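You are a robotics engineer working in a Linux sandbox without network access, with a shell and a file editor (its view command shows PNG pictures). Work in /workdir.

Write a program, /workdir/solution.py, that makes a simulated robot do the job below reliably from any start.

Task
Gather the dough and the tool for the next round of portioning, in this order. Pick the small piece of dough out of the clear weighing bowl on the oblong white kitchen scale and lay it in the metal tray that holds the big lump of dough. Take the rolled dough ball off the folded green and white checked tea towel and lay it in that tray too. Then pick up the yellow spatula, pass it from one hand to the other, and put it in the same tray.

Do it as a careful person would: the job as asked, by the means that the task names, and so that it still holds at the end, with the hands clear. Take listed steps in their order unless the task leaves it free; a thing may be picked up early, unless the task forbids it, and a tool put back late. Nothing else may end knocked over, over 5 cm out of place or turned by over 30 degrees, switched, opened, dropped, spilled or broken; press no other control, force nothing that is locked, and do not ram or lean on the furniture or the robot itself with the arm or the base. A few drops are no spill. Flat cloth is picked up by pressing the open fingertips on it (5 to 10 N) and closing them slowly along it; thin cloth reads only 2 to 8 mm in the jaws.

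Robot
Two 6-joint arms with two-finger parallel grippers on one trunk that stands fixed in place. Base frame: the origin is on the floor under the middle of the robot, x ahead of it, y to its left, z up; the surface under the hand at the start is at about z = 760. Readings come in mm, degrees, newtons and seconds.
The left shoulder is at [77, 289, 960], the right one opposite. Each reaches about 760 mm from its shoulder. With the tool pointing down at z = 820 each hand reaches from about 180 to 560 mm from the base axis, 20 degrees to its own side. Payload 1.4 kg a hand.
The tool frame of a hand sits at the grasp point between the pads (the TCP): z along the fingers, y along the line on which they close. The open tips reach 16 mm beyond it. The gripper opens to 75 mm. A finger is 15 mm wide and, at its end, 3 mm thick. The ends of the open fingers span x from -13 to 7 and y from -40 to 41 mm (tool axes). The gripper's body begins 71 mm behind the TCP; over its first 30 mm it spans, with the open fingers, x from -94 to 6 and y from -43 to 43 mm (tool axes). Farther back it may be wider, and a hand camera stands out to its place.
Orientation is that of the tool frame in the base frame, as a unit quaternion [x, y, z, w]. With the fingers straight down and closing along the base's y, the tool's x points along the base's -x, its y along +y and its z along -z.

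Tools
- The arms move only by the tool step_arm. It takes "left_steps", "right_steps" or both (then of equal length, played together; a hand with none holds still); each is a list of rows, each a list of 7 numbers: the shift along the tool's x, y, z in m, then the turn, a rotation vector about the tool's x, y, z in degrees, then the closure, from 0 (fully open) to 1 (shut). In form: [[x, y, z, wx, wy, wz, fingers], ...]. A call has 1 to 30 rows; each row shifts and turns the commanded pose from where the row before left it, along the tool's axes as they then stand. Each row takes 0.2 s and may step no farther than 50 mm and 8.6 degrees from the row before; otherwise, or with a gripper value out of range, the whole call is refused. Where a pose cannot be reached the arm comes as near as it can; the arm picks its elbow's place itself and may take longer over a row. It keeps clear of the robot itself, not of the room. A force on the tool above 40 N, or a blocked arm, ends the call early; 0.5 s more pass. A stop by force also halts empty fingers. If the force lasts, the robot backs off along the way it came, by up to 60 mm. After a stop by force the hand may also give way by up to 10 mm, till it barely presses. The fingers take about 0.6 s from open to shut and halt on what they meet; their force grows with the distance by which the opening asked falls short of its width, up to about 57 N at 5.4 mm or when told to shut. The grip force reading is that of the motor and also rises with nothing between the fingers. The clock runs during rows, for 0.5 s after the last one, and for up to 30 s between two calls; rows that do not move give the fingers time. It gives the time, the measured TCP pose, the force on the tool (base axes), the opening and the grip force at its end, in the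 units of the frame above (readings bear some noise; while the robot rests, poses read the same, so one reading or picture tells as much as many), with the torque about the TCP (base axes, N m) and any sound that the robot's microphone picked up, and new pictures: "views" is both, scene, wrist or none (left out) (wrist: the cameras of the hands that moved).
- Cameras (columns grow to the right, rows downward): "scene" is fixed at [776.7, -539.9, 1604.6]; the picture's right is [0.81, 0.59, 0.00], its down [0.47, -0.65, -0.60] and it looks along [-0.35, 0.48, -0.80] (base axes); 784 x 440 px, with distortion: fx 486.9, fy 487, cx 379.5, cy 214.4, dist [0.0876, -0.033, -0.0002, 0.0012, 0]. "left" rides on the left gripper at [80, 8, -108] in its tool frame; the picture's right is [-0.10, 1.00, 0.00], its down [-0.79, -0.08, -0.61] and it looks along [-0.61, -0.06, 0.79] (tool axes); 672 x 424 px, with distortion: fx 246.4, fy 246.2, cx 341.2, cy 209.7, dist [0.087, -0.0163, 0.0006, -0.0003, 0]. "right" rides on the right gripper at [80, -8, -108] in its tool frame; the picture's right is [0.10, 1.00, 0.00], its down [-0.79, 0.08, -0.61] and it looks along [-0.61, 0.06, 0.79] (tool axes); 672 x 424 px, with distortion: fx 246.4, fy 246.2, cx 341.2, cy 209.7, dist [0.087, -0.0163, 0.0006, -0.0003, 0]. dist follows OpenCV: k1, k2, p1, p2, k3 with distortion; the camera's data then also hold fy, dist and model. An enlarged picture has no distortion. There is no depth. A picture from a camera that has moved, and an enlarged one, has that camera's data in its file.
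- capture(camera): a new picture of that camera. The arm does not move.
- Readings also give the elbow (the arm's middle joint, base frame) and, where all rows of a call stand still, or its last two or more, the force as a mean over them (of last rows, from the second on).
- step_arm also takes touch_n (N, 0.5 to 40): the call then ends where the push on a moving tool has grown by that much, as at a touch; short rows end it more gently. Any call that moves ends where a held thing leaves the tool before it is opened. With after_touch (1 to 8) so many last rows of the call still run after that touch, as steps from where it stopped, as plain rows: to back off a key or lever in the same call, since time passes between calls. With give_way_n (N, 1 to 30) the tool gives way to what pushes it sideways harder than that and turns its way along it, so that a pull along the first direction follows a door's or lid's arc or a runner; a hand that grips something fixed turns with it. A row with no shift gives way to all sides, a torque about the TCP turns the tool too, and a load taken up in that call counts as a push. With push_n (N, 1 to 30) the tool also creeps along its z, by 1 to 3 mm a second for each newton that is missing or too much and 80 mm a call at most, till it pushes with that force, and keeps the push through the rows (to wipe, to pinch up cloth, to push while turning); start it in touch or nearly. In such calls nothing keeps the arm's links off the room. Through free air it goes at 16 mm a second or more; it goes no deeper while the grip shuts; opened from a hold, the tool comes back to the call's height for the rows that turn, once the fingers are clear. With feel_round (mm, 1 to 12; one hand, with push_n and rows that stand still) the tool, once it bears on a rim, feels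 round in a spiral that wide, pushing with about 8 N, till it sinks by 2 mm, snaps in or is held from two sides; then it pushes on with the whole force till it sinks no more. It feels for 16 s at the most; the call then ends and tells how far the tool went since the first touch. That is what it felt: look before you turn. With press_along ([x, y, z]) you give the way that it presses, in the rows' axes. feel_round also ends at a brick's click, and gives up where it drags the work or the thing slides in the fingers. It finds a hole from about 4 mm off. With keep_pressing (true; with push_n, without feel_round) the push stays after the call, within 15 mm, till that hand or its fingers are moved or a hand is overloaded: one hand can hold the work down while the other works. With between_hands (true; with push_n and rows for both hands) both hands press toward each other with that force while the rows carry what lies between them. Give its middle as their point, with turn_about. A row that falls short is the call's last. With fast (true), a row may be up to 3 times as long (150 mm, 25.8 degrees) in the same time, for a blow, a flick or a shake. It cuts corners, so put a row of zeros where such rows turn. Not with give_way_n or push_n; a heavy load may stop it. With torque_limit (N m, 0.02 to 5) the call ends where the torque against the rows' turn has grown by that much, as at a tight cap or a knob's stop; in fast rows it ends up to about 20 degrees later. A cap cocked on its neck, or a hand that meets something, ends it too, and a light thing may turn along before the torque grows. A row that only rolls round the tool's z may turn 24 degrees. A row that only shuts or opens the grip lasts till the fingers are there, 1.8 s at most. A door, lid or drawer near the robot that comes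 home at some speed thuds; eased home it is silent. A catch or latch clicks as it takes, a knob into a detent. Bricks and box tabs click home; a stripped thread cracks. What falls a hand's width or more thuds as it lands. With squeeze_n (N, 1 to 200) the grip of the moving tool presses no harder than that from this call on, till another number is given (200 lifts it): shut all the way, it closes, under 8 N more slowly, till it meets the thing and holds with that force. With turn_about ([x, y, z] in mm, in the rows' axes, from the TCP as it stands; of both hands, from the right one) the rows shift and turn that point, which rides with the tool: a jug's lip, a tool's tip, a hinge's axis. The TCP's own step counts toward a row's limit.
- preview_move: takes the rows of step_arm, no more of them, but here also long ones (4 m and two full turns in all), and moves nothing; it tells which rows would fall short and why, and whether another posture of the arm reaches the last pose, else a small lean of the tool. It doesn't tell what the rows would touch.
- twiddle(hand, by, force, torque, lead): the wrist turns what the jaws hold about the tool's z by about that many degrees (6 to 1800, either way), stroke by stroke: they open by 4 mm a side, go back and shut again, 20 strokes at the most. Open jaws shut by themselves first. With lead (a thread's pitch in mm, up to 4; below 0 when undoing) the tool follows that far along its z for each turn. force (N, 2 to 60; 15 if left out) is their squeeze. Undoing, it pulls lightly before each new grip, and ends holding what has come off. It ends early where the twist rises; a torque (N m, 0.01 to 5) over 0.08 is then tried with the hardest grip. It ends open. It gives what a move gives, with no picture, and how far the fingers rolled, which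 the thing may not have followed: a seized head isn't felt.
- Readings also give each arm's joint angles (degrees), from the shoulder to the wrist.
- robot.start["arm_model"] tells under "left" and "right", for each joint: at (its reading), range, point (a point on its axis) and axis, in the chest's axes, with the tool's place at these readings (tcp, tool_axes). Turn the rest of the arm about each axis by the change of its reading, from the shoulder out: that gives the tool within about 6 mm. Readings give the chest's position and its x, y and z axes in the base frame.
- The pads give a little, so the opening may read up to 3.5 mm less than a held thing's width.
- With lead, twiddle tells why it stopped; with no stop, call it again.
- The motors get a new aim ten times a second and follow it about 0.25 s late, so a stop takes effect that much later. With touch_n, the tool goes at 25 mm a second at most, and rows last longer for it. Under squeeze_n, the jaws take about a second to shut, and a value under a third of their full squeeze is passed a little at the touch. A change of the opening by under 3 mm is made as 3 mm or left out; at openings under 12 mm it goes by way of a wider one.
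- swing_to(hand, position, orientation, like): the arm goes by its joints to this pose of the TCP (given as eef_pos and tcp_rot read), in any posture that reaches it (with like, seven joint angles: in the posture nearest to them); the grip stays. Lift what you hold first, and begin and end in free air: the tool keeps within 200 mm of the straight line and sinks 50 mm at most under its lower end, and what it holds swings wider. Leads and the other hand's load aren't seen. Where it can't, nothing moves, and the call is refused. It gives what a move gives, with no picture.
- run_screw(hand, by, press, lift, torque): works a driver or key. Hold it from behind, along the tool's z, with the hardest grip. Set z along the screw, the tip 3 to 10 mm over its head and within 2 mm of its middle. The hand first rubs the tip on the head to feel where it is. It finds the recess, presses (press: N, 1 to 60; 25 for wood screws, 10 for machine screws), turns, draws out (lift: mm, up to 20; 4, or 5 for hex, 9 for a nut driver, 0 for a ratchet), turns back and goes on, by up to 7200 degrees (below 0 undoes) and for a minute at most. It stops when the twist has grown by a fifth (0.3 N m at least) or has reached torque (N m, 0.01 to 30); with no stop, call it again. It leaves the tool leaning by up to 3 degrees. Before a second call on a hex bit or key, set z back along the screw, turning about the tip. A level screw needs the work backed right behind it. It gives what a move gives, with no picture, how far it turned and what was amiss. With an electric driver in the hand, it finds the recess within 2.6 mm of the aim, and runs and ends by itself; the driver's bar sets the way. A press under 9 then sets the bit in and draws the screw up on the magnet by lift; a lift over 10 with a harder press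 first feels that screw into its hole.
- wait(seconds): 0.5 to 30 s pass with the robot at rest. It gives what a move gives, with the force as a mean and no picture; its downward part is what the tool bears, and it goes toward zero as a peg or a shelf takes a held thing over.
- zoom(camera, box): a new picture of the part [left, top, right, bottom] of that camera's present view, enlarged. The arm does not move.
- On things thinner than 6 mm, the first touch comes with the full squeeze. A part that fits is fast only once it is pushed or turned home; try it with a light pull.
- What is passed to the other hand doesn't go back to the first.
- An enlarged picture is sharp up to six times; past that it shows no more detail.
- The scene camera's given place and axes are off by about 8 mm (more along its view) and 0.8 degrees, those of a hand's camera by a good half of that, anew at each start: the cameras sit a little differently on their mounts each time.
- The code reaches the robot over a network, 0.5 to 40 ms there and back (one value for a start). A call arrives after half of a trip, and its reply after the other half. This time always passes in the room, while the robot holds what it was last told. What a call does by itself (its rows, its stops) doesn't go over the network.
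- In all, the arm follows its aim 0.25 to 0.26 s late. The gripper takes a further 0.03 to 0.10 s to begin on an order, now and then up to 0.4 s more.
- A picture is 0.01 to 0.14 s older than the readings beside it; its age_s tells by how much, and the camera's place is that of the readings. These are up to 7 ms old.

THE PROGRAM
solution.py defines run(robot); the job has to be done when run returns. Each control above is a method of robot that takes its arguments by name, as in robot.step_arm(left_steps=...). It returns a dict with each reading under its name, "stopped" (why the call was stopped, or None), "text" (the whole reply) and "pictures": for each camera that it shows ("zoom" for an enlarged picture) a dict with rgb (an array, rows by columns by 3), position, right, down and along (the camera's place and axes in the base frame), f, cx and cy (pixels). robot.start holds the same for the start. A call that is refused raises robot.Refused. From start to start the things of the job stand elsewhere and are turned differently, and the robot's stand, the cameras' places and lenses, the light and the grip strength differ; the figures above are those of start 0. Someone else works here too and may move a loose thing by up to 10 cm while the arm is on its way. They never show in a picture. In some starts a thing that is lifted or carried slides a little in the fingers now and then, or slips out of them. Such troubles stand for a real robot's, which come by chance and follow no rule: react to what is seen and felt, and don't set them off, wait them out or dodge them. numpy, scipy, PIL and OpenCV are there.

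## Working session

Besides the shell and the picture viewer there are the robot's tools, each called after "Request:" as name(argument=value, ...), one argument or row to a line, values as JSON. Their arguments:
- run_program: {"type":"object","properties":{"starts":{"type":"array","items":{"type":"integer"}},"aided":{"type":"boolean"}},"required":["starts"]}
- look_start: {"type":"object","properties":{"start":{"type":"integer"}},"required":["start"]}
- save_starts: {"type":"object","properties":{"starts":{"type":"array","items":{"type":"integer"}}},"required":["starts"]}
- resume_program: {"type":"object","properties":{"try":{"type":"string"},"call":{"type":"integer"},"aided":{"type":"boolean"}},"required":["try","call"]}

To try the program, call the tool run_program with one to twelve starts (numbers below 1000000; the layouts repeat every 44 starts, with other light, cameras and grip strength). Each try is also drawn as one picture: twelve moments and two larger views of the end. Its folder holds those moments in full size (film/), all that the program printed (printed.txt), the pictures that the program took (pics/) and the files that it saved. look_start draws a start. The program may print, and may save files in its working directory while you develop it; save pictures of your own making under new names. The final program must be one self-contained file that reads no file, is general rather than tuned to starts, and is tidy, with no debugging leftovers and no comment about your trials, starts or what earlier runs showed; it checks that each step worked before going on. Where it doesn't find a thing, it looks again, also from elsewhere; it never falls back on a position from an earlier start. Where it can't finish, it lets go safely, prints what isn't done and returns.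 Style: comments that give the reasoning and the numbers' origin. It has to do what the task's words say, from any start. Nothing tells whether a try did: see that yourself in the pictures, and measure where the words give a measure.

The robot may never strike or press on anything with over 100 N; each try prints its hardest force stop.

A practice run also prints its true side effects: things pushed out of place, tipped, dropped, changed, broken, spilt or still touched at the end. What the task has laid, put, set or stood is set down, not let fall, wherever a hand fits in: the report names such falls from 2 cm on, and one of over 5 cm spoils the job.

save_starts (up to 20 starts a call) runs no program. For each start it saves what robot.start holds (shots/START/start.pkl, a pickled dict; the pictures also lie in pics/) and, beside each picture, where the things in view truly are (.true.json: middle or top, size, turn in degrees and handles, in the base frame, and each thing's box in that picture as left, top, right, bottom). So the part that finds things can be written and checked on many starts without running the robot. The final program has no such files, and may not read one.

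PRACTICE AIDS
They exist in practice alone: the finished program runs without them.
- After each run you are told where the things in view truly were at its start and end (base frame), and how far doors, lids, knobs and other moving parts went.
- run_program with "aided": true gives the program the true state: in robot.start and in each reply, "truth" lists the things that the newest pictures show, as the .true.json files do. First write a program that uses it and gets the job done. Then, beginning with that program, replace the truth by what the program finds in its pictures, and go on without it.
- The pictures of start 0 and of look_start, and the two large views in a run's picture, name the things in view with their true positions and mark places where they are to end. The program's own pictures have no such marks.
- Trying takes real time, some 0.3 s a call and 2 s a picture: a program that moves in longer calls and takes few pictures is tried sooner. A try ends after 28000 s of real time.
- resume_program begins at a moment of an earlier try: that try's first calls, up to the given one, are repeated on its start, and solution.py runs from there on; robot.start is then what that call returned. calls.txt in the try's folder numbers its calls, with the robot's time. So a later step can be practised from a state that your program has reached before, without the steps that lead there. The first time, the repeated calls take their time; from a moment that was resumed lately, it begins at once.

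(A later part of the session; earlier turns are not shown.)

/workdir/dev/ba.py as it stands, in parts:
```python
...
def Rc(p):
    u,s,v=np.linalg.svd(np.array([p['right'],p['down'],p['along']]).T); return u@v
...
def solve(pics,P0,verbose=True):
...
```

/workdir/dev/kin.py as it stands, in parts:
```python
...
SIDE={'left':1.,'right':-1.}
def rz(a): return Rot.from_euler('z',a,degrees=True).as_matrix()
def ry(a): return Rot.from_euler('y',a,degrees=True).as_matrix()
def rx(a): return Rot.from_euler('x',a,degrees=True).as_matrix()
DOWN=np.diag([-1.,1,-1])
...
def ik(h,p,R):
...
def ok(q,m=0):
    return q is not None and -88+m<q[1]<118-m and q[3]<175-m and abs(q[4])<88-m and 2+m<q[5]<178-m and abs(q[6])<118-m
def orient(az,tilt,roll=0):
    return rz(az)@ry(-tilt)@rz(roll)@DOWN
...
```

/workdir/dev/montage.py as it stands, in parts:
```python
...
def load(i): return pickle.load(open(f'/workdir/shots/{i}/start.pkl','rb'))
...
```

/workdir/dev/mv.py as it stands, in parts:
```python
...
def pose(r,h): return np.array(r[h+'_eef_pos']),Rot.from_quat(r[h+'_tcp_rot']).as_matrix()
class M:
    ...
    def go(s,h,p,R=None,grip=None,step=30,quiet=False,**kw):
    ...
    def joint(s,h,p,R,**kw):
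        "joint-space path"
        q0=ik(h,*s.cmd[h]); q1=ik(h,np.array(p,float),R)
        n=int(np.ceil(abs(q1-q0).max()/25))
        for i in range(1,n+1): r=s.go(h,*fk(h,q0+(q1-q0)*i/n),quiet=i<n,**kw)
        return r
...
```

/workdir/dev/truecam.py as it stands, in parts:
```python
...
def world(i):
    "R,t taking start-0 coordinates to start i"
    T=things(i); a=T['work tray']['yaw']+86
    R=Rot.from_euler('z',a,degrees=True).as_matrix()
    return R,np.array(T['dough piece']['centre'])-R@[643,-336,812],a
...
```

View /workdir/dev/m1.png

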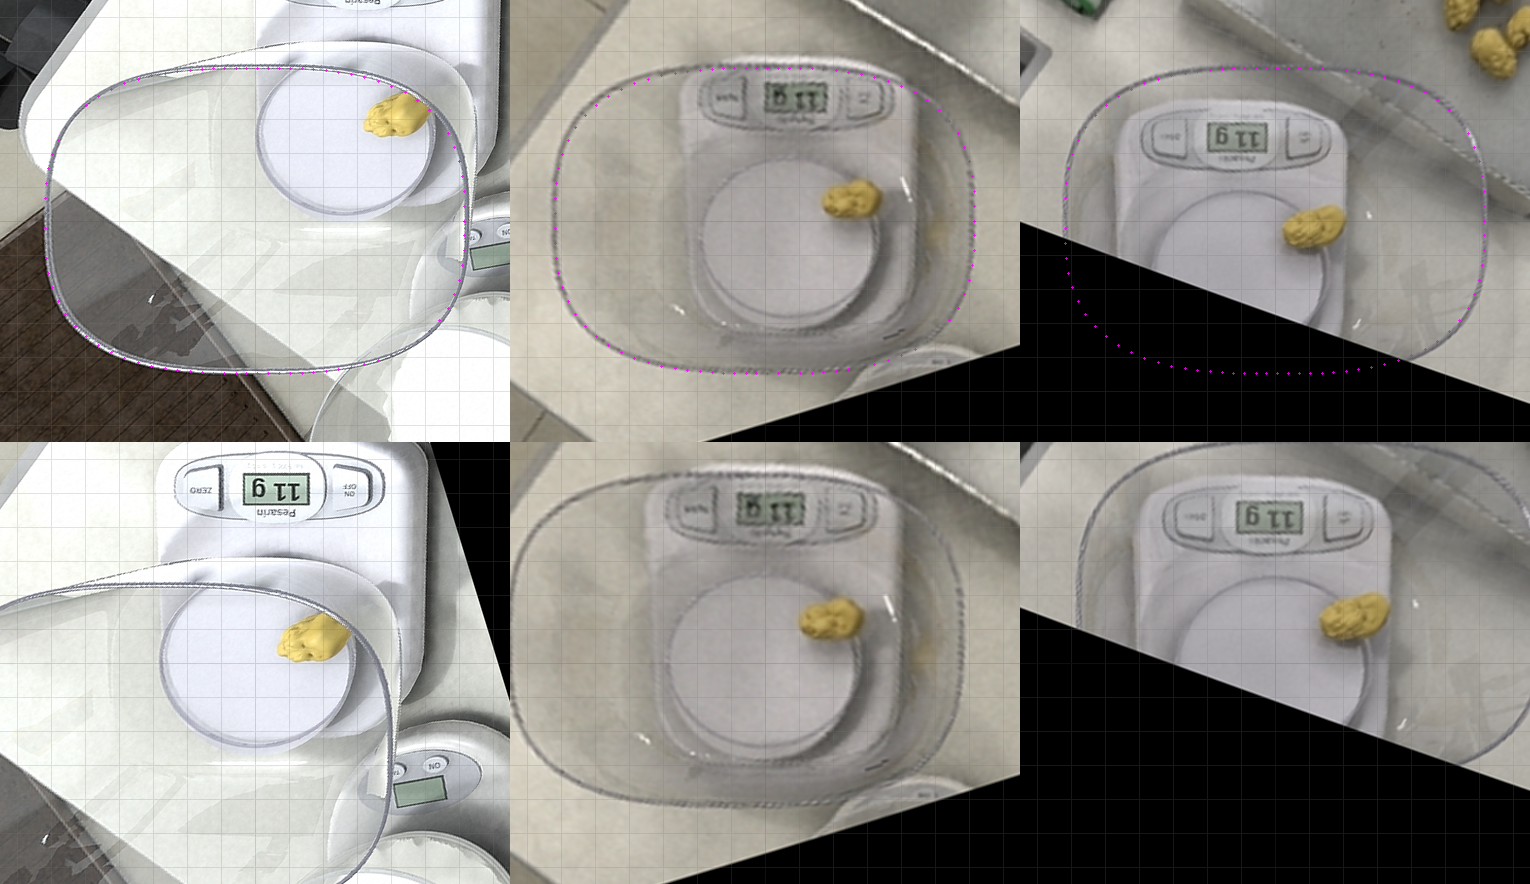

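```bash
cd /workdir; cat > dev/search.py <<'E'
import sys; sys.path.insert(0,'/workdir/dev')
from truecam import *
from kin import *
from scipy.spatial import cKDTree
np.set_printoptions(precision=0,suppress=True,linewidth=160)
def hand(w):
    P=[]
    for z in np.r_[16,np.arange(10,-69,-6)]:
        x0=np.interp(-z,[-16,37,52,68],[-4,-50,-92,-92]); t=np.interp(-z,[-16,10,55],[3,9,26])
        for x in np.linspace(x0,6,max(2,int((6-x0)/7))):
            for y in (w/2,w/2+t/2,w/2+t): P+=[(x,y,z),(x,-y,z)]
    nf=len(P)
    for x in np.linspace(-94,6,15):
        for y in np.linspace(-43,43,13):
            for z in (-68,-78,-88): P.append((x,y,z))
    for z in np.arange(-90,-181,-10):
        for a in np.arange(0,6.28,0.3): P.append((-44+29*np.cos(a),29*np.sin(a),z))
    for x in np.arange(-15,75,6):
        for y in(-10,0,10):
            for z in(-115,-125): P.append((x,y,z))
    for x,z in((80,-104),(72,-112),(70,-120),(84,-135),(100,-121),(92,-110)):
        for y in(-19,-8,0,8,19): P.append((x,y,z))
    return np.array(P,float)
th=np.linspace(0,2*np.pi,240); n=2.8
r=(abs(np.cos(th)/124)**n+abs(np.sin(th)/90.5)**n)**(-1/n)
B=np.vstack([np.c_[rho*r*np.cos(th),rho*r*np.sin(th),0*th+802+63*((rho-.55)/.45)**2.5] for rho in np.r_[np.linspace(0.66,0.8,6),np.linspace(0.81,1,24)]])
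a,b=np.meshgrid(np.arange(-77,78,4),np.arange(-62,125,4)); B=np.vstack([B,np.c_[a.ravel(),b.ravel(),0*a.ravel()+791]])
B=B@rz(36).T+[622,-379,0]
tree=cKDTree(B)
def search(i,W=46,G=np.array([-2,0,6.])):
    Rw,tw,_=world(i); pc=Rw@[643,-336,812]+tw
    h=min(SIDE,key=lambda h:np.hypot(pc[0]-60,pc[1]-300*SIDE[h]))
    az=np.degrees(np.arctan2(pc[1]-300*SIDE[h],pc[0]-60)); H=hand(W)
    res=[]
    for tilt in range(0,76,3):
        for lean in range(-60,61,5):
            for roll in range(-140,141,10):
                R=rz(az)@ry(-tilt)@rx(lean)@rz(roll)@DOWN
                p=pc-R@G
                low=(H[:40]@R.T+p)[:,2].min()
                lift=max(0,803-low); p=p+[0,0,lift]
                q=ik(h,p,R)
                if not ok(q,3) or q[3]<28: continue
                e=np.degrees(np.arcsin(abs(R[2,1])))
                if e>45: continue
                X=(H@R.T+p-tw)@Rw
                c=min(tree.query(X,distance_upper_bound=40)[0].min(),40)
                if X[:,2].min()<802: c=min(c,X[:,2].min()-791)
                res.append((c,e,lift,tilt,lean,roll,*np.delete(q,2)))
    res=np.array(res)
    print('start',i,pc,h,'az',round(az))
    for em in (5,12,20,30,45):
        k=res[res[:,1]<em]
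        if len(k): print('  e<',em,k[np.argmax(np.minimum(k[:,0],25)-0.01*k[:,1]-0.01*k[:,3])])
if __name__=='__main__':
    for i in map(int,sys.argv[1:]): search(i)
E
time python3 dev/search.py 0 4 10 17 7 25 5 16
```

```text
start 0 [ 643. -336.  812.] right az -4
  e< 5 [ 11.   4.   5.  24. -25. -50.   1.  66.  40.  51. 117.  55.]
  e< 12 [ 12.   6.   7.  21. -25. -60.   1.  70.  33.  58. 116.  64.]
  e< 20 [ 12.  18.   9.  18.  10. -90. -11.  68.  38.  57.  78.  83.]
  e< 30 [ 12.  18.   9.  18.  10. -90. -11.  68.  38.  57.  78.  83.]
  e< 45 [ 12.  18.   9.  18.  10. -90. -11.  68.  38.  57.  78.  83.]
start 4 [ 693. -336.  812.] right az -3
  e< 5 [  4.   1.   4.  42.  30.  30. -10.  67.  46.  27.  55. -36.]
  e< 12 [ 11.  12.   9.  36.   0. -20.  -5.  71.  34.  39.  89.  19.]
  e< 20 [ 12.  16.  10.  33. -15. -50.  -2.  71.  33.  43. 106.  51.]
  e< 30 [ 12.  16.  10.  33. -15. -50.  -2.  71.  33.  43. 106.  51.]
  e< 45 [ 12.  16.  10.  33. -15. -50.  -2.  71.  33.  43. 106.  51.]
start 10 [ 693. -286.  812.] right az 1
  e< 5 [  3.   2.   4.  42.  35.  30.  -7.  71.  41.  31.  50. -38.]
  e< 12 [ 11.  12.   9.  36.   0. -20.  -0.  70.  35.  39.  89.  19.]
  e< 20 [ 12.  15.  10.  39. -15. -40.   3.  63.  51.  27. 106.  42.]
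  e< 30 [  12.   26.   11.   27.    5. -100.   -5.   70.   37.   47.   82.   95.]
  e< 45 [  12.   26.   11.   27.    5. -100.   -5.   70.   37.   47.   82.   95.]
start 17 [ 743. -336.  812.] right az -3
  e< 5 [  1.   2.   4.  51. -10. -10.  -1.  72.  41.  17. 102.  11.]
  e< 12 [  2.   9.   8.  51. -10. -20.  -1.  71.  43.  16. 101.  21.]
  e< 20 [ 11.  19.  11.  48.  -5. -30.  -4.  73.  35.  24.  95.  30.]
  e< 30 [ 12.  23.  13.  48. -10. -40.  -3.  71.  39.  22. 100.  40.]
  e< 45 [ 12.  23.  13.  48. -10. -40.  -3.  71.  39.  22. 100.  40.]
start 7 [ 743. -136.  812.] right az 14
  e< 5 [  1.   2.   4.  54.  10.  10.  11.  78.  31.  17.  78. -11.]
  e< 12 [  1.   5.   6.  54.  -5. -10.  14.  76.  33.  16.  96.  10.]
  e< 20 [  4.  18.  11.  54. -10. -30.  14.  74.  37.  15. 101.  31.]
  e< 30 [ 12.  25.  13.  51. -10. -40.  14.  77.  29.  23. 100.  40.]
  e< 45 [ 12.  32.  16.  51. -10. -50.  13.  75.  35.  20. 100.  50.]
start 25 [727. 182. 812.] left az -10
  e< 5 [ 1.  3.  5. 48.  5.  0. 12. 73. 37. 23. 96.  1.]
  e< 12 [  2.  10.   8.  48.  15.   0.  14.  77.  28.  28. 108.   3.]
  e< 20 [  2.  14.   9.  51.  10. -10.  14.  70.  44.  16. 103.  -8.]
  e< 30 [  2.  14.   9.  51.  10. -10.  14.  70.  44.  16. 103.  -8.]
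  e< 45 [  2.  14.   9.  51.  10. -10.  14.  70.  44.  16. 103.  -8.]
start 5 [763. 218. 812.] left az -7
  e< 5 [  1.   0.   3.  57.  15.  10.  10.  78.  33.  13. 108.  12.]
  e< 12 [  1.   0.   3.  57.  15.  10.  10.  78.  33.  13. 108.  12.]
  e< 20 [  1.  18.  11.  54. -10. -30.   6.  77.  31.  18.  79. -31.]
  e< 30 [  1.  18.  11.  54. -10. -30.   6.  77.  31.  18.  79. -31.]
  e< 45 [  1.  18.  11.  54. -10. -30.   6.  77.  31.  18.  79. -31.]
start 16 [ 253. -727.  812.] right az -66
  e< 5 [ 12.   5.   3.   3.   5. -70. -72.  53.  66.  59.  85.  63.]
  e< 12 [ 12.   5.   5.   0. -15. -70. -65.  55.  60.  66. 105.  71.]
  e< 20 [ 12.   5.   5.   0. -15. -70. -65.  55.  60.  66. 105.  71.]
  e< 30 [ 12.   5.   5.   0. -15. -70. -65.  55.  60.  66. 105.  71.]
  e< 45 [ 12.   5.   5.   0. -15. -70. -65.  55.  60.  66. 105.  71.]
real	4m3.294s
user	3m56.184s
sys	0m0.219s
```

```bash
cd /workdir; cat > solution.py <<'E'
import sys
sys.path.insert(0,'/workdir/dev')
from mv import *
def run(robot):
    s=robot.start; m=M(robot)
    for h,o in (('right','left'),('left','right')):
        LOG=[]; sd=SIDE[h]
        m.joint(o,[330,330*SIDE[o],1000],orient(0,0))
        for p,t,le,ro in [((380,200,960),0,0,0),((380,100,960),0,0,0),((440,100,900),0,0,0),((400,20,900),0,0,0),((400,20,900),0,0,40),((420,100,900),0,0,-40),((420,100,900),0,20,-70),((420,100,900),0,-20,0),
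                          ((480,100,930),15,0,0),((500,0,930),25,0,0),((520,0,880),30,15,30),((560,50,900),35,0,0),((520,100,900),25,-15,-30),((480,100,900),10,0,70),((330,100,900),-10,0,0),((300,50,850),0,0,0),((350,150,850),15,0,0)]:
            p=np.array(p,float)*[1,sd,1]; az=np.degrees(np.arctan2(p[1]-300*sd,p[0]-60))
            R=rz(az)@ry(-t)@rx(le)@rz(ro)@DOWN
            q=ik(h,p,R)
            if not ok(q,3) or q[3]<28: print('skip',p,q); continue
            m.joint(h,p,R); r=m.go(h,p,R,quiet=True)
            LOG.append((h,{k:v for k,v in r.items() if k!='pictures'},robot.capture(camera=h),ik(h,p,R)))
        pickle.dump(LOG,open(f'log_{h}.pkl','wb'))
        m.go(h,m.cmd[h][0]+[0,0,120])
    # touch tests
    h='left'
    m.joint(h,[330,200,830],orient(-20,10)); 
    for tn in (1,3,6):
        m.go(h,[330,200,800],grip=0.5)
        r=m.go(h,[330,200,760],step=5,touch_n=tn); print(r['text'].split('chest position')[0][-300:] if tn==1 else '', r[h+'_eef_pos'])
        r=m.go(h,m.cmd[h][0]); print(r[h+'_eef_pos'])
    m.go(h,[330,200,800])
    for z in range(790,754,-3): r=m.go(h,[330,200,z])
    m.go(h,[330,200,830])
    # fine positioning
    for goal in ([340,190,820],[343,193,815],[339,190,818],[420,150,850]):
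        for it in range(5):
            e=np.array(goal)-m.r[h+'_eef_pos']
            r=m.go(h,m.cmd[h][0]+e,quiet=True); print(goal,it,np.array(r[h+'_eef_pos'])-goal)
    # short fall
    r=m.go(h,[750,150,950]); print(r['text'][-400:])
    m.cmd[h]=pose(r,h); r=m.go(h,m.cmd[h][0]+[-100,0,0])
E
```

```text
(no output)
```

Request:
run_program(
  starts=[19,31,24],
  aided=true,
)

```text
start 19: the program ran to its end; ended at 153 s after 180 calls; force stops 0; side effects: none; picture: runs/006_start19/film.png
truly, at the start (base frame, mm): dough piece middle [643.0, -336.0, 812.0]; work tray top [608.0, -81.0, 763.0], turned -86.0 degrees; dough ball middle [380.0, -230.0, 786.0]; spatula middle [322.0, -40.0, 763.0], turned 12.0 degrees; work tray middle [608.0, -81.0, 774.0], turned -86.0 degrees; folded tea towel middle [355.0, -205.0, 768.0], turned -90.0 degrees; dough ball middle [514.0, 147.0, 773.0]; dough ball middle [562.0, 144.0, 774.0]; dough ball middle [574.0, 97.0, 774.0]; scale zero button middle [532.0, -329.0, 787.0], slid to -0.0 (shut 0.0, open 2.0); dough ball middle [561.0, 195.0, 772.0]; dough piece middle [601.0, -21.0, 770.0]; dough ball middle [561.0, 239.0, 774.0]; tray of dough balls middle [566.0, 225.0, 774.0], turned -87.0 degrees; dough ball middle [604.0, 148.0, 772.0]; scale power button middle [604.0, -277.0, 787.0], slid to -0.0 (shut 0.0, open 2.0)
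truly, at the end (base frame, mm): dough piece middle [643.0, -336.0, 812.0]; work tray top [608.0, -81.0, 763.0], turned -86.0 degrees; dough ball middle [380.0, -230.0, 786.0]; spatula middle [322.0, -40.0, 763.0], turned 12.0 degrees; work tray middle [608.0, -81.0, 774.0], turned -86.0 degrees; dough ball middle [514.0, 147.0, 773.0]; dough ball middle [562.0, 144.0, 774.0]; dough ball middle [561.0, 195.0, 772.0]; dough ball middle [574.0, 97.0, 774.0]; dough ball middle [561.0, 239.0, 774.0]; tray of dough balls middle [566.0, 225.0, 774.0], turned -87.0 degrees; dough ball middle [604.0, 148.0, 772.0]; dough ball middle [607.0, 197.0, 773.0]; dough ball middle [562.0, 291.0, 773.0]; dough ball middle [620.0, 101.0, 773.0]; dough ball middle [602.0, 253.0, 773.0]
truly, parts that move: scale zero button slides from 0 (shut) to 2 (open) mm: -0 at the start, -0 to -0 on the way, -0 at the end; scale power button slides from 0 (shut) to 2 (open) mm: -0 at the start, -0 to -0 on the way, -0 at the end
] F [0.1, 0.4, 7.5] w 38.0 q [20.3, 21.3, 0.0, 129.1, 18.9, 90.1, 0.4] None {} 130.0
left [330. 200. 769.] err [ 2.4 -0.4  9.2] [-0.1 -0.7  0. ] F [-4.0, 0.7, 9.2] w 38.0 q [20.2, 21.3, 0.0, 129.1, 18.8, 90.1, 0.4] None {} 130.7
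left [330. 200. 766.] err [ 2.6 -0.2 11.7] [-0.1 -0.7  0. ] F [-3.6, -0.8, 12.7] w 38.0 q [20.2, 21.4, 0.0, 129.2, 18.8, 90.1, 0.4] None {} 131.5
left [330. 200. 763.] err [ 2.4 -0.6 14.4] [-0.1 -0.7  0. ] F [-2.8, -0.1, 15.4] w 38.0 q [20.3, 21.4, 0.0, 129.2, 18.7, 90.1, 0.4] None {} 132.2
left [330. 200. 760.] err [ 2.5 -0.2 17.2] [-0.1 -0.6  0. ] F [-4.6, 0.9, 17.6] w 38.0 q [20.2, 21.5, 0.0, 129.1, 18.8, 90.1, 0.4] None {} 133.0
left [330. 200. 757.] err [ 2.5 -0.5 19.9] [-0.1 -0.6  0. ] F [-7.0, 1.1, 20.6] w 37.7 q [20.2, 21.5, 0.0, 129.1, 18.7, 90.1, 0.4] None {} 133.7
left [330. 200. 830.] err [-0.7  1.5 -4.9] [ 0.   0.2 -0. ] F [1.1, -0.8, -2.9] w 38.0 q [20.1, 14.0, 0.0, 125.4, 30.8, 90.1, 0.2] None {} 134.8
[340, 190, 820] 0 [1.1 0.9 4.1]
[340, 190, 820] 1 [ 1.4 -1.1  1.9]
[340, 190, 820] 2 [ 1.8 -0.6  1.1]
[340, 190, 820] 3 [-2.6  0.5 -2.5]
[340, 190, 820] 4 [-1.9  0.1 -1.3]
[343, 193, 815] 0 [-2.1 -1.5  1.7]
[343, 193, 815] 1 [-0.5  1.  -0.5]
[343, 193, 815] 2 [-0.6  0.6 -0.4]
[343, 193, 815] 3 [ 0.9  0.3 -0.3]
[343, 193, 815] 4 [ 0.7 -0.3 -0.4]
[339, 190, 818] 0 [ 3.9  0.4 -3. ]
[339, 190, 818] 1 [ 1.9 -1.5  0.8]
[339, 190, 818] 2 [-1.9 -0.1 -0.4]
[339, 190, 818] 3 [-1.8  0.4 -0.5]
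[339, 190, 818] 4 [-1.8  0.9 -0.2]
[420, 150, 850] 0 [3.2 0.3 4.7]
[420, 150, 850] 1 [ 2.  -1.7  2.8]
[420, 150, 850] 2 [-2.   0.1 -2.4]
[420, 150, 850] 3 [-2.3  0.8 -2. ]
[420, 150, 850] 4 [ 1.4 -1.2  2.2]
left [750. 150. 950.] err [-204.4   -2.9  -54.8] [-0.3 -1.8  0. ] F [-8.9, 1.5, -1.0] w 38.0 q [17.6, 65.8, 0.0, 21.5, 80.8, 89.9, -2.2] None {'left hand out of reach, approached as far as the arm can': 'row 5 (row 5: joint 4 at its end (1 is at the shoulder); short by 16.0 mm and 0.0 degrees)'} 151.9
003, 1.0, -0.002, 0.002]
right_force: [0.3, -0.2, -0.5]
right_ft_torque: [0.01, -0.02, 0.02]
right_gripper_width: 75.1
right_grasp_force: 0.2
right_joint angles: [-5.3, 9.6, 0.0, 89.4, 80.8, 90.2, -5.0]
right_elbow: [124.1, -306.0, 1220.0]
left joints allow a turn about the tool's z of: [10.0, -10.0]
chest position: [0.1, -0.1, 959.9]
chest axes: [[1.0, 0.0, 0.0], [0.0, 1.0, 0.0], [0.0, 0.0, 1.0]]
left [445.6 147.1 895.2] err [-3.2  3.7 -6.8] [ 0.4  2.6 -0.3] F [8.5, -2.9, 0.9] w 38.0 q [21.2, 34.0, 0.0, 80.4, 56.5, 90.0, 1.1] None {} 153.3

start 31: the program ran to its end; ended at 147 s after 179 calls; force stops 0; side effects: none; picture: runs/006_start31/film.png
truly, at the start (base frame, mm): dough piece middle [643.0, -336.0, 812.0]; work tray top [608.0, -81.0, 763.0], turned -86.0 degrees; dough ball middle [380.0, -230.0, 786.0]; spatula middle [228.0, 46.0, 763.0], turned 61.0 degrees; work tray middle [608.0, -81.0, 774.0], turned -86.0 degrees; folded tea towel middle [355.0, -205.0, 768.0], turned -90.0 degrees; scale zero button middle [532.0, -329.0, 787.0], slid to -0.0 (shut 0.0, open 2.0); dough ball middle [514.0, 147.0, 773.0]; scale power button middle [604.0, -277.0, 787.0], slid to -0.0 (shut 0.0, open 2.0); dough ball middle [562.0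, 144.0, 774.0]; dough ball middle [574.0, 97.0, 774.0]; weighing bowl middle [622.0, -379.0, 833.0], turned -144.0 degrees; kitchen scale middle [604.0, -354.0, 780.0], turned -144.0 degrees; dough ball middle [561.0, 195.0, 772.0]; dough piece middle [617.0, -97.0, 773.0]; dough ball middle [561.0, 239.0, 774.0]
truly, at the end (base frame, mm): dough piece middle [643.0, -336.0, 812.0]; work tray top [608.0, -81.0, 763.0], turned -86.0 degrees; dough ball middle [380.0, -230.0, 786.0]; spatula middle [228.0, 46.0, 763.0], turned 61.0 degrees; work tray middle [608.0, -81.0, 774.0], turned -86.0 degrees; dough ball middle [514.0, 147.0, 773.0]; dough ball middle [562.0, 144.0, 774.0]; dough ball middle [561.0, 195.0, 772.0]; dough ball middle [561.0, 239.0, 774.0]; dough ball middle [574.0, 97.0, 774.0]; tray of dough balls middle [566.0, 225.0, 774.0], turned -87.0 degrees; dough ball middle [604.0, 148.0, 772.0]; dough ball middle [607.0, 197.0, 773.0]; dough ball middle [562.0, 291.0, 773.0]; dough ball middle [602.0, 253.0, 773.0]; dough ball middle [620.0, 101.0, 773.0]
truly, parts that move: scale zero button slides from 0 (shut) to 2 (open) mm: -0 at the start, -0 to -0 on the way, -0 at the end; scale power button slides from 0 (shut) to 2 (open) mm: -0 at the start, -0 to -0 on the way, -0 at the end
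 0.2, 7.6] w 38.0 q [20.3, 21.1, 0.0, 129.0, 19.2, 90.1, 0.2] None {} 124.2
left [330. 200. 769.] err [ 2.5 -0.7  9.8] [-0.3 -0.6 -0. ] F [-4.1, 2.5, 11.8] w 38.0 q [20.4, 21.2, 0.0, 129.0, 19.1, 90.1, 0.2] None {} 124.9
left [330. 200. 766.] err [ 2.5 -0.6 12.9] [-0.3 -0.6 -0. ] F [-3.9, 1.4, 13.6] w 38.0 q [20.3, 21.2, 0.0, 129.1, 19.0, 90.1, 0.1] None {} 125.6
left [330. 200. 763.] err [ 2.4 -0.9 15.6] [-0.3 -0.6 -0. ] F [-4.1, 1.8, 15.5] w 38.0 q [20.3, 21.2, 0.0, 129.1, 19.0, 90.1, 0.2] None {} 126.3
left [330. 200. 760.] err [ 2.  -1.6 18.2] [-0.3 -0.6 -0.1] F [-4.5, 2.6, 20.5] w 38.0 q [20.5, 21.3, 0.0, 129.1, 18.9, 90.1, 0.2] None {} 127.0
left [330. 200. 757.] err [ 2.4 -0.5 20.6] [-0.2 -0.4 -0. ] F [-3.6, 0.9, 21.9] w 38.0 q [20.3, 21.6, 0.0, 128.9, 19.1, 90.1, 0.1] None {} 127.7
left [330. 200. 830.] err [-2.1  1.8 -5.6] [ 0.1  0.4 -0. ] F [1.6, -1.1, -2.9] w 38.0 q [20.2, 14.0, 0.0, 125.5, 30.9, 90.1, 0.0] None {} 128.8
[340, 190, 820] 0 [ 3.9 -0.7  6.4]
[340, 190, 820] 1 [ 1.8 -0.6  2.2]
[340, 190, 820] 2 [-1.1 -0.6 -1.1]
[340, 190, 820] 3 [-0.9  0.2 -1.4]
[340, 190, 820] 4 [-1.   0.4 -1.4]
[343, 193, 815] 0 [-3.3 -0.9 -0.1]
[343, 193, 815] 1 [1.7 0.2 0. ]
[343, 193, 815] 2 [ 1.7  0.1 -0.1]
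[343, 193, 815] 3 [ 1.2 -0.2  0. ]
[343, 193, 815] 4 [-1.2  0.4 -1.1]
[339, 190, 818] 0 [ 0.9  1.5 -1.3]
[339, 190, 818] 1 [ 0.1 -0.8 -1.1]
[339, 190, 818] 2 [-0.1 -0.7  0.8]
[339, 190, 818] 3 [-0.3  0.4  0.5]
[339, 190, 818] 4 [-0.7 -0.1  0.2]
[420, 150, 850] 0 [0.6 2.5 4.6]
[420, 150, 850] 1 [-0.4 -0.5  1. ]
[420, 150, 850] 2 [ 0.5 -0.2  0.6]
[420, 150, 850] 3 [ 0.5 -0.2  0.6]
[420, 150, 850] 4 [ 0.7 -0.5  0.5]
left [750. 150. 950.] err [-202.4   -2.1  -58.4] [-0.4 -2.   0.1] F [-9.0, 3.0, -1.6] w 38.0 q [17.5, 65.3, 0.0, 23.4, 79.2, 90.0, -2.5] None {'left hand out of reach, approached as far as the arm can': "row 5 (row 5: the arm can't take that pose from this posture; short by 14.0 mm and 0.0 degrees)"} 145.2
01, 1.0, -0.001, 0.004]
right_force: [-0.2, 0.8, -0.6]
right_ft_torque: [0.03, -0.05, 0.02]
right_gripper_width: 74.9
right_grasp_force: 0.0
right_joint angles: [-5.2, 9.0, 0.0, 90.2, 80.3, 90.1, -5.1]
right_elbow: [120.9, -305.9, 1221.0]
left joints allow a turn about the tool's z of: [120.0, -120.0]
chest position: [0.1, 0.0, 960.0]
chest axes: [[1.0, 0.0, 0.0], [0.0, 1.0, 0.0], [0.0, 0.0, 1.0]]
left [447.6 147.9 891.6] err [ -4.8   5.5 -10.7] [ 0.7  3.4 -0.1] F [10.2, -3.9, -0.2] w 38.0 q [20.9, 34.9, 0.0, 80.7, 55.9, 90.1, 0.8] None {} 146.5

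start 24: the program ran to its end; ended at 146 s after 179 calls; force stops 0; side effects: none; picture: runs/006_start24/film.png
truly, at the start (base frame, mm): dough piece middle [643.0, -336.0, 812.0]; work tray top [608.0, -81.0, 763.0], turned -86.0 degrees; dough ball middle [380.0, -230.0, 786.0]; spatula middle [273.0, 120.0, 763.0], turned -68.0 degrees; work tray middle [608.0, -81.0, 774.0], turned -86.0 degrees; folded tea towel middle [355.0, -205.0, 768.0], turned -90.0 degrees; scale zero button middle [532.0, -329.0, 787.0], slid to -0.0 (shut 0.0, open 2.0); scale power button middle [604.0, -277.0, 787.0], slid to -0.0 (shut 0.0, open 2.0); weighing bowl middle [622.0, -379.0, 833.0], turned -144.0 degrees; kitchen scale middle [604.0, -354.0, 780.0], turned -144.0 degrees; dough ball middle [514.0, 147.0, 773.0]; dough piece middle [617.0, -97.0, 773.0]; dough piece middle [637.0, -126.0, 771.0]; dough piece middle [601.0, -21.0, 770.0]; dough ball middle [562.0, 144.0, 774.0]; dough piece middle [647.0, -100.0, 772.0]
truly, at the end (base frame, mm): dough piece middle [643.0, -336.0, 812.0]; work tray top [608.0, -81.0, 763.0], turned -86.0 degrees; dough ball middle [380.0, -230.0, 786.0]; spatula middle [273.0, 120.0, 763.0], turned -68.0 degrees; work tray middle [608.0, -81.0, 774.0], turned -86.0 degrees; dough ball middle [514.0, 147.0, 773.0]; dough ball middle [562.0, 144.0, 774.0]; dough ball middle [561.0, 195.0, 772.0]; dough ball middle [574.0, 97.0, 774.0]; dough ball middle [561.0, 239.0, 774.0]; tray of dough balls middle [566.0, 225.0, 774.0], turned -87.0 degrees; dough ball middle [604.0, 148.0, 772.0]; dough ball middle [607.0, 197.0, 773.0]; dough ball middle [620.0, 101.0, 773.0]; dough ball middle [562.0, 291.0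, 773.0]; dough ball middle [602.0, 253.0, 773.0]
truly, parts that move: scale zero button slides from 0 (shut) to 2 (open) mm: -0 at the start, -0 to -0 on the way, -0 at the end; scale power button slides from 0 (shut) to 2 (open) mm: -0 at the start, -0 to -0 on the way, -0 at the end
 F [0.8, -0.1, 1.8] w 38.0 q [20.4, 21.8, 0.0, 129.5, 17.5, 90.1, 0.3] None {} 123.9
left [330. 200. 769.] err [ 3.4 -1.4  5.3] [-0.4 -0.8 -0. ] F [-0.7, -0.3, 5.3] w 38.0 q [20.3, 21.8, 0.0, 129.6, 17.3, 90.1, 0.3] None {} 124.6
left [330. 200. 766.] err [ 3.8 -1.1  8.3] [-0.3 -0.6 -0. ] F [-2.1, -0.1, 7.6] w 38.0 q [20.3, 21.8, 0.0, 129.6, 17.3, 90.1, 0.3] None {} 125.3
left [330. 200. 763.] err [ 3.4 -1.7 11.3] [-0.2 -0.7 -0.1] F [-3.9, 1.4, 10.4] w 38.0 q [20.4, 21.9, 0.0, 129.6, 17.3, 90.1, 0.3] None {} 126.0
left [330. 200. 760.] err [ 3.5 -1.5 14.2] [-0.3 -0.6 -0. ] F [-4.0, 1.1, 13.6] w 38.0 q [20.4, 21.9, 0.0, 129.6, 17.3, 90.1, 0.3] None {} 126.7
left [330. 200. 757.] err [ 3.5 -1.4 17.1] [-0.3 -0.6 -0. ] F [-4.8, 1.8, 16.7] w 37.6 q [20.3, 21.9, 0.0, 129.6, 17.3, 90.1, 0.3] None {} 127.4
left [330. 200. 830.] err [-1.   0.1 -2.8] [-0.1  0.2 -0.1] F [0.2, 0.0, -2.0] w 38.0 q [20.4, 13.4, 0.0, 125.5, 30.8, 90.1, 0.3] None {} 128.6
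[340, 190, 820] 0 [1.3 0.5 5.2]
[340, 190, 820] 1 [ 3.8 -1.8  2.4]
[340, 190, 820] 2 [-1.1  0.2 -2.6]
[340, 190, 820] 3 [-1.3  0.2 -2.6]
[340, 190, 820] 4 [-2.6  0.8 -1.8]
[343, 193, 815] 0 [-1.4 -0.7  3.2]
[343, 193, 815] 1 [0.8 0.1 0. ]
[343, 193, 815] 2 [ 0.8 -0.1  0.1]
[343, 193, 815] 3 [ 0.8 -0.1  0.1]
[343, 193, 815] 4 [ 1.7 -0.4  0.1]
[339, 190, 818] 0 [ 0.1  1.3 -4.9]
[339, 190, 818] 1 [-2.7  0.4 -1.8]
[339, 190, 818] 2 [-1.  -0.1  0.9]
[339, 190, 818] 3 [-0.7 -0.2  0.9]
[339, 190, 818] 4 [ 0.9 -0.7  1.6]
[420, 150, 850] 0 [1.5 0.3 3. ]
[420, 150, 850] 1 [ 1.5 -0.2  3.1]
[420, 150, 850] 2 [ 2.4 -1.   1.7]
[420, 150, 850] 3 [-1.4  0.7 -3.3]
[420, 150, 850] 4 [-2.1  1.3 -3. ]
left [750. 150. 950.] err [-206.3   -0.8  -62.9] [ 0.2 -0.   0.2] F [2.3, -1.1, 0.9] w 38.0 q [17.5, 69.0, 0.0, 17.1, 83.6, 89.9, -2.2] None {'left hand out of reach, approached as far as the arm can': "row 5 (row 5: the arm can't take that pose from this posture; short by 13.0 mm and 0.0 degrees)"} 145.0
.0, 1.0, -0.001, 0.004]
right_force: [-0.8, 0.6, -0.6]
right_ft_torque: [-0.02, 0.0, 0.03]
right_gripper_width: 74.9
right_grasp_force: 0.0
right_joint angles: [-5.3, 9.0, 0.0, 90.0, 80.5, 90.1, -5.3]
right_elbow: [120.9, -305.9, 1220.9]
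left joints allow a turn about the tool's z of: [120.0, -120.0]
chest position: [-0.0, 0.0, 959.8]
chest axes: [[1.0, 0.0, 0.0], [0.0, 1.0, 0.0], [0.0, 0.0, 1.0]]
left [443.7 149.2 887.1] err [ 5.   1.5 -1.8] [-0.9 -1.  -0.5] F [3.7, -1.2, -0.1] w 38.0 q [20.9, 33.0, 0.0, 82.7, 52.6, 90.0, 0.7] None {} 146.3
```

```bash
cd /workdir; sed -n 38,66p runs/006_start19/printed.txt | cut -c1-260; for s in 19 31 24; do for h in left right; do (OMP_NUM_THREADS=1 python3 dev/ba.py runs/006_start$s/log_$h.pkl > dev/ba_${s}_$h.txt 2>&1 &) ; done; sleep 25; done; sleep 5; head -qn1 dev/ba_*.txt; cat dev/ba_31_left.txt
```

```text
left [350. 150. 970.] err [-0.8  3.1 -5.2] [0.7 0.5 0.2] F [-4.0, -0.4, -3.4] w 75.1 q [27.1, 7.9, 0.0, 98.8, 59.1, 90.4, 0.0] None {} 113.1
left [330. 200. 830.] err [ 0.8 -0.7  5.2] [-0.3 -0.7  0.1] F [-0.7, -0.9, 2.7] w 75.1 q [20.3, 12.3, 0.0, 124.7, 32.2, 90.0, 0.5] None {} 115.4
left [330. 200. 800.] err [ 1.  -1.7  4.1] [-0.2 -0.7 -0. ] F [-0.5, -0.9, 2.9] w 38.0 q [20.5, 16.9, 0.0, 127.5, 24.9, 90.1, 0.5] None {} 116.3
left [330. 200. 760.] err [-0.4 -0.7 41.7] [-0.  -0.1  0.1] F [1.9, -1.0, -0.3] w 38.0 q [20.5, 17.3, 0.0, 127.6, 24.8, 90.1, 0.5] stopped in row 2 (left hand): the force on the tool changed by as much as was asked; the commanded pose now lies on the row's lin
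1.0, -0.002, 0.002]
right_force: [-0.1, -0.1, -0.3]
right_ft_torque: [0.01, -0.01, 0.02]
right_gripper_width: 75.1
right_grasp_force: 0.0
right_joint angles: [-5.3, 9.6, 0.0, 89.4, 80.8, 90.2, -5.0]
right_elbow: [124.1, -306.0, 1220.0]
left joints allow a turn about the tool's z of: [120.0, -120.0]
 [329.6, 199.3, 801.7]
left [329.6 199.3 801.7] err [-1.   0.8  0. ] [ 0.   0.1 -0. ] F [-0.8, 0.0, -0.7] w 38.0 q [20.4, 17.3, 0.0, 127.6, 25.1, 90.1, 0.4] None {} 118.0
[328.6, 200.1, 801.7]
left [330. 200. 800.] err [-1.4  0.   1.6] [ 0.   0.1 -0. ] F [0.6, 0.2, -0.4] w 38.0 q [20.4, 17.3, 0.0, 127.6, 25.1, 90.1, 0.5] None {} 118.8
left [330. 200. 760.] err [-0.2 -0.3 40.8] [-0.  -0.1  0. ] F [0.9, -0.4, -0.4] w 38.0 q [20.4, 17.5, 0.0, 127.6, 24.7, 90.1, 0.5] stopped in row 2 (left hand): the force on the tool changed by as much as was asked; the commanded pose now lies on the row's lin
 [329.8, 199.7, 800.8]
left [329.8 199.7 800.8] err [0.1 0.2 0. ] [0. 0. 0.] F [-0.1, -0.4, -0.7] w 38.0 q [20.3, 17.5, 0.0, 127.6, 24.7, 90.1, 0.4] None {} 120.5
[329.9, 199.9, 800.8]
left [330. 200. 800.] err [0.  0.1 0.7] [0. 0. 0.] F [-0.5, -0.9, -0.1] w 38.0 q [20.3, 17.5, 0.0, 127.7, 24.6, 90.1, 0.4] None {} 121.2
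left [330. 200. 760.] err [ 0.   0.2 19.2] [ 0.   0.2 -0. ] F [0.1, -0.7, 0.6] w 38.0 q [20.3, 21.2, 0.0, 129.0, 19.8, 90.1, 0.4] stopped in row 7 (left hand): the force on the tool changed by as much as was asked; the commanded pose now lies on the row's line
 [330.0, 200.2, 779.2]
left [330.  200.2 779.2] err [ 0.1  0.3 -0.1] [-0.  -0.1  0. ] F [0.9, -1.2, 0.5] w 38.0 q [20.2, 21.1, 0.0, 129.1, 19.7, 90.1, 0.4] None {} 124.0
[330.1, 200.5, 779.1]
left [330. 200. 800.] err [-4.6  2.1 -5.5] [0.3 0.6 0. ] F [0.3, -0.5, -3.0] w 38.0 q [20.3, 18.3, 0.0, 128.4, 24.0, 90.1, 0.3] None {} 124.7
left [330. 200. 790.] err [ 1.8 -0.3  2.5] [-0.3 -0.8  0. ] F [-0.6, -0.6, 1.6] w 38.0 q [20.3, 18.7, 0.0, 128.5, 22.0, 90.1, 0.3] None {} 125.5
left [330. 200. 787.] err [ 2.  -0.2  2.6] [-0.2 -0.7  0. ] F [-0.6, -0.1, 3.1] w 38.0 q [20.2, 19.2, 0.0, 128.6, 21.5, 90.1, 0.3] None {} 126.2
left [330. 200. 784.] err [1.3 0.  2.9] [-0.2 -0.5 -0. ] F [0.0, -0.2, 1.8] w 38.0 q [20.2, 19.7, 0.0, 128.8, 20.9, 90.1, 0.3] None {} 127.0
Traceback (most recent call last):
Traceback (most recent call last):
Traceback (most recent call last):
Traceback (most recent call last):
Traceback (most recent call last):
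Traceback (most recent call last):
Traceback (most recent call last):
  File "/workdir/dev/ba.py", line 103, in <module>
    pics=[c['pictures'][h] for h,r,c in L]
                               ^^^^^
ValueError: too many values to unpack (expected 3)
```

```bash
cd /workdir; grep "stopped in" runs/006_start19/printed.txt | cut -c150- | head -1; sed -i 's/L=pickle.load(open(sys.argv\[1\],.rb.))/L=[l[:3] for l in pickle.load(open(sys.argv[1],"rb"))]/' dev/ba.py; for s in 19 31 24; do for h in left right; do OMP_NUM_THREADS=1 python3 dev/ba.py runs/006_start$s/log_$h.pkl > dev/ba_${s}_$h.txt 2>&1 & done; wait; done;  head -qn1 dev/ba_*.txt; cat dev/ba_31_left.txt
```

```text
left hand): the force on the tool changed by as much as was asked; the commanded pose now lies on the row's line, as far along as the tool got {'stopped in row 2 (left hand)': "the force on the tool changed by as much as was asked; the commanded pose now lies on the row's line, as far along as the tool got"} 117.3
points 184 anchors 49 med px 0.14492708285412656 anchor px 0.16891855579269877 [ 63 105  93  74  42  24   3  72  81  66  38  32  10  35  28   2   2]
points 381 anchors 36 med px 0.13598048295529938 anchor px 0.1639069929320612 [ 51 169 159  70  86  63  51 126 206 110  50  95  99  70  33  13  29]
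points 255 anchors 62 med px 0.1327875154245409 anchor px 0.1534094292260449 [ 61 133 119  75  42  44  11  78 127  84  42  60  43  51  34   4  24]
points 274 anchors 32 med px 0.1376495491293974 anchor px 0.18188586875769114 [ 42 114 116  56  55  46  13  66 110  99  43  95  70  26  34  12  40]
points 210 anchors 59 med px 0.14071958703669935 anchor px 0.17718996633967676 [ 46 113 103  66  49  18   0  46  94  87  57  47  15  49  35   5  12]
points 309 anchors 24 med px 0.15500751574261357 anchor px 0.1696167541175223 [ 56 118 147  68  74  58  36  87 177 109  42  81 101  57  41  12   5]
points 210 anchors 59 med px 0.14071958703669935 anchor px 0.17718996633967676 [ 46 113 103  66  49  18   0  46  94  87  57  47  15  49  35   5  12]
[378.4 200.3 963.3] rot [ 3.6  3.2 -4.2] cam [9.7 2.7 2.5] tcp [ 1.3  4.5 -3.3] q [17.4 23.1 80.4 76.  89.9 -0.1]
[381.1 100.1 961.5] rot [ 4.6  2.2 -4.1] cam [11.1  2.9  2.3] tcp [ 3.3  7.4 -3.9] q [31.8 34.3 64.  81.1 89.7  0. ]
[441.9  98.8 901.9] rot [ 4.4  2.5 -4.4] cam [8.7 1.2 1.6] tcp [ 0.6  4.7 -4.5] q [27.7 49.4 51.8 78.  89.8 -0.2]
[405.5  16.4 902.2] rot [ 5.   1.6 -4.2] cam [10.5  3.5  0.2] tcp [ 3.3  9.1 -6.2] q [39.3 54.1 43.1 81.2 89.9  0.1]
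[398.3  19.7 894.5] rot [ 4.8  2.1 -4.6] cam [ 5.3  4.2 -4. ] tcp [ 0.9  7.3 -7.1] q [36.2 51.2 50.6 79.1 90.  36.3]
[419.1  99.2 895.2] rot [ 4.4  2.3 -4.5] cam [13.9 -0.9  1. ] tcp [ 3.6  6.6 -5.2] q [ 32.9  42.5  65.8  72.6  90.1 -36.2]
[418.3 101.9 893.7] rot [ 3.7 -3.  -5.4] cam [0. 0. 0.] tcp [ 3.2  8.4 -2.4] q [ 41.4  42.   72.2  71.2 108.7 -56.5]
[419.4  99.7 901.8] rot [ 3.5  1.7 -4.5] cam [ 9.   0.1 -0.8] tcp [-0.1  3.  -6.8] q [22.2 46.3 59.9 76.6 70.5 -7.9]
[477.8 101.8 923.1] rot [ 5.   2.8 -3.6] cam [ 7.8  3.6 -0.9] tcp [ 0.2  6.1 -9.6] q [25.2 41.9 59.6 64.9 89.4 -0.4]
[499.    0.5 931.6] rot [ 6.1  1.8 -2.9] cam [ 7.6  5.5 -3.6] tcp [  1.8   8.2 -14.1] q [34.2 48.6 47.7 58.3 89.9  0.4]
[519.1   2.1 871.2] rot [ 6.8  2.5 -2.6] cam [ 5.4  7.4 -8.8] tcp [  2.7   7.9 -15.4] q [ 35.4  48.   64.   39.6 106.1  32.1]
[557.3  51.1 891.3] rot [ 6.1  2.4 -2.6] cam [ 5.9  2.6 -5.7] tcp [  0.9   3.1 -17. ] q [26.7 45.5 65.  35.7 90.4  0.2]
[519.1  99.  893.1] rot [ 5.2  1.8 -2.9] cam [ 7.  -2.4 -4.5] tcp [ -0.3   0.4 -15.8] q [ 21.1  39.3  72.6  44.1  74.3 -32.3]
[478.9  98.3 902.4] rot [ 4.5  3.  -4. ] cam [ 0.6 -1.6 -9.7] tcp [ -1.7   0.8 -10.6] q [20.3 39.3 69.7 60.6 88.7 64.7]
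[329.8  98.9 895.2] rot [ 4.2  2.2 -4.4] cam [13.3  2.7  2.7] tcp [ 5.6  8.6 -1.6] q [36.5 36.1 79.  75.2 89.7  0.7]
[298.8  49.7 847.1] rot [ -6.2 -12.1  -0.2] cam [-38.5  20.3 -47. ] tcp [-17.9   9.3 -27.3] q [46.2 32.1 94.2 54.5 89.8  0.4]
[348.8 150.5 848.2] rot [ 5.3  2.4 -3.7] cam [8.4 3.7 0.6] tcp [ 1.3  6.4 -7.9] q [ 27.4  15.  118.   32.7  90.2   0.1]
```

```bash
cd /workdir; cat > dev/fitmodel.py <<'E'
import pickle,sys,numpy as np,re
sys.path.insert(0,'/workdir/dev')
from kin import *
from ba import Rc
np.set_printoptions(precision=1,suppress=True,linewidth=190)
def chain(h,q):
    s=SIDE[h]; P=[];A=[]
    p=np.array([60,300*s,960.]);P.append(p);A.append([0,0,1.])
    R=rz(-s*q[0]); p=p+R@[20,0,0];P.append(p);A.append(R[:,1])
    R=R@ry(q[1]); p=p+R@[0,0,264];P.append(p);A.append(R[:,1])
    R=R@ry(q[3]-90); p=p+R@[245,0,60];P.append(p);A.append(R[:,1])
    R=R@ry(q[4]-90); p=p+R@[0,0,-74];P.append(p);A.append(R[:,0])
    R=R@rx(s*(q[5]-90))@rz(s*q[6]);P.append(p);A.append(R[:,2])
    return np.array(P),np.array(A),p+R@[-44,0,-166.3],R@DOWN
def jac(h,q):
    P,A,t,R=chain(h,q)
    com=[(P[1]+P[2])/2,(P[2]+P[3])/2,(P[3]+P[4])/2+30*A[4],P[4]+20*R[:,2],P[4]+85*R[:,2]]; m=[1.3,0.9,0.46,0.35,0.7]
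    tau=[0]+[sum(np.cross(c-P[j],[0,0,-9.81e-3*mm])@A[j] for c,mm in list(zip(com,m))[j-1:]) for j in range(1,6)]
    Jq=np.vstack([A.T,np.cross(A,t-P).T*np.pi/180])
    Z=np.zeros((3,3))
    return np.hstack([Jq,(Jq*tau)[:,1:5],np.block([[R,Z],[Z,R]])]),tau
if __name__=='__main__':
  sig=np.r_[[1]*6,[.5]*4,[4]*3,[6]*3]
  for st in (19,31,24):
    for h in SIDE:
        f=f'runs/006_start{st}/log_{h}.pkl'; L=pickle.load(open(f,'rb')); R,C=pickle.load(open(f+'.ba','rb'))
        cnt=np.array(re.search(r'\[(.*)\]',open(f'dev/ba_{st}_{h}.txt').readline()).group(1).split(),int)
        Js=[];Y=[]
        for (hh,r,c,qc),Rt,Ct,n in zip(L,R,C,cnt):
            if n<30: continue
            p=c['pictures'][h];E=Rt@Rc(p).T; tcp=np.array(r[h+'_eef_pos'])
            Y.append(np.r_[Rot.from_matrix(E).as_rotvec(degrees=True),Ct+E@(tcp-p['position'])-tcp]); Js.append(jac(h,r[h+'_joint angles'])[0])
        w=np.tile([5,5,5,1,1,1],len(Y)); J=np.vstack(Js);Y=np.concatenate(Y)
        th=np.linalg.solve((J.T*w*w)@J+np.diag(1/sig**2),(J.T*w*w)@Y)
        res=(Y-J@th).reshape(-1,6)
        print(st,h,len(res),'off',th[:6],'k',(th[6:10]*100).round(),'rot',th[10:13],'t',th[13:],'rms',(res.std(0)*[10,10,10,1,1,1]))
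  print(jac('left',[0,70,0,30,20,90,0])[1],jac('left',[0,20,0,90,70,90,0])[1])
E
python3 dev/fitmodel.py
```

```text
19 left 11 off [ 1.5  1.1 -1.4  3.  -1.4  0.4] k [  7. -22.  74.  25.] rot [ 0.1  0.1 -5.5] t [ 6.1 -0.8 -3.9] rms [2.2 1.6 2.  0.5 1.3 1.4]
19 right 15 off [ 0.4 -1.5  1.  -2.1 -0.9 -0. ] k [ 5. 16. 32. 46.] rot [-0.3 -0.5  1.3] t [ 2.4 -1.7 -4.5] rms [1.3 0.7 1.8 0.6 0.6 0.5]
31 left 12 off [-0.4  3.  -3.6  4.7  2.4 -0.3] k [  6. -24.  72. -51.] rot [-0.3  0.7  3.7] t [-0.9  1.6  2.4] rms [2.2 1.3 1.9 1.4 2.3 1.9]
31 right 15 off [-0.5  3.3 -2.3  4.5 -0.6  0.1] k [  3. -52. 106. -24.] rot [-0.9  0.4 -1.1] t [ 0.1 -1.4  6.3] rms [1.8 2.5 2.5 1.5 2.2 1.5]
24 left 14 off [-1.5 -2.3  1.3 -3.3  2.6  0.1] k [ 9. 13. 43. 13.] rot [-0.3 -0.8 -0.7] t [ 5.5 -2.5 -6.7] rms [2.6 2.6 1.3 1.2 2.  1.1]
24 right 14 off [-0.4  5.1 -3.   5.5 -2.4  0.1] k [ -4. -56. 120. -64.] rot [-0.7  0.8 -0.4] t [ 6.7 -2.  -9.8] rms [3.3 2.6 2.3 1.8 3.6 2.2]
[0, np.float64(13.723872264536944), np.float64(6.276892441267441), np.float64(1.4373672390176266), np.float64(0.0), np.float64(0.0)] [0, np.float64(7.6670988709982675), np.float64(4.956619880147184), np.float64(0.13537799999999997), np.float64(0.0), np.float64(0.0)]
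```

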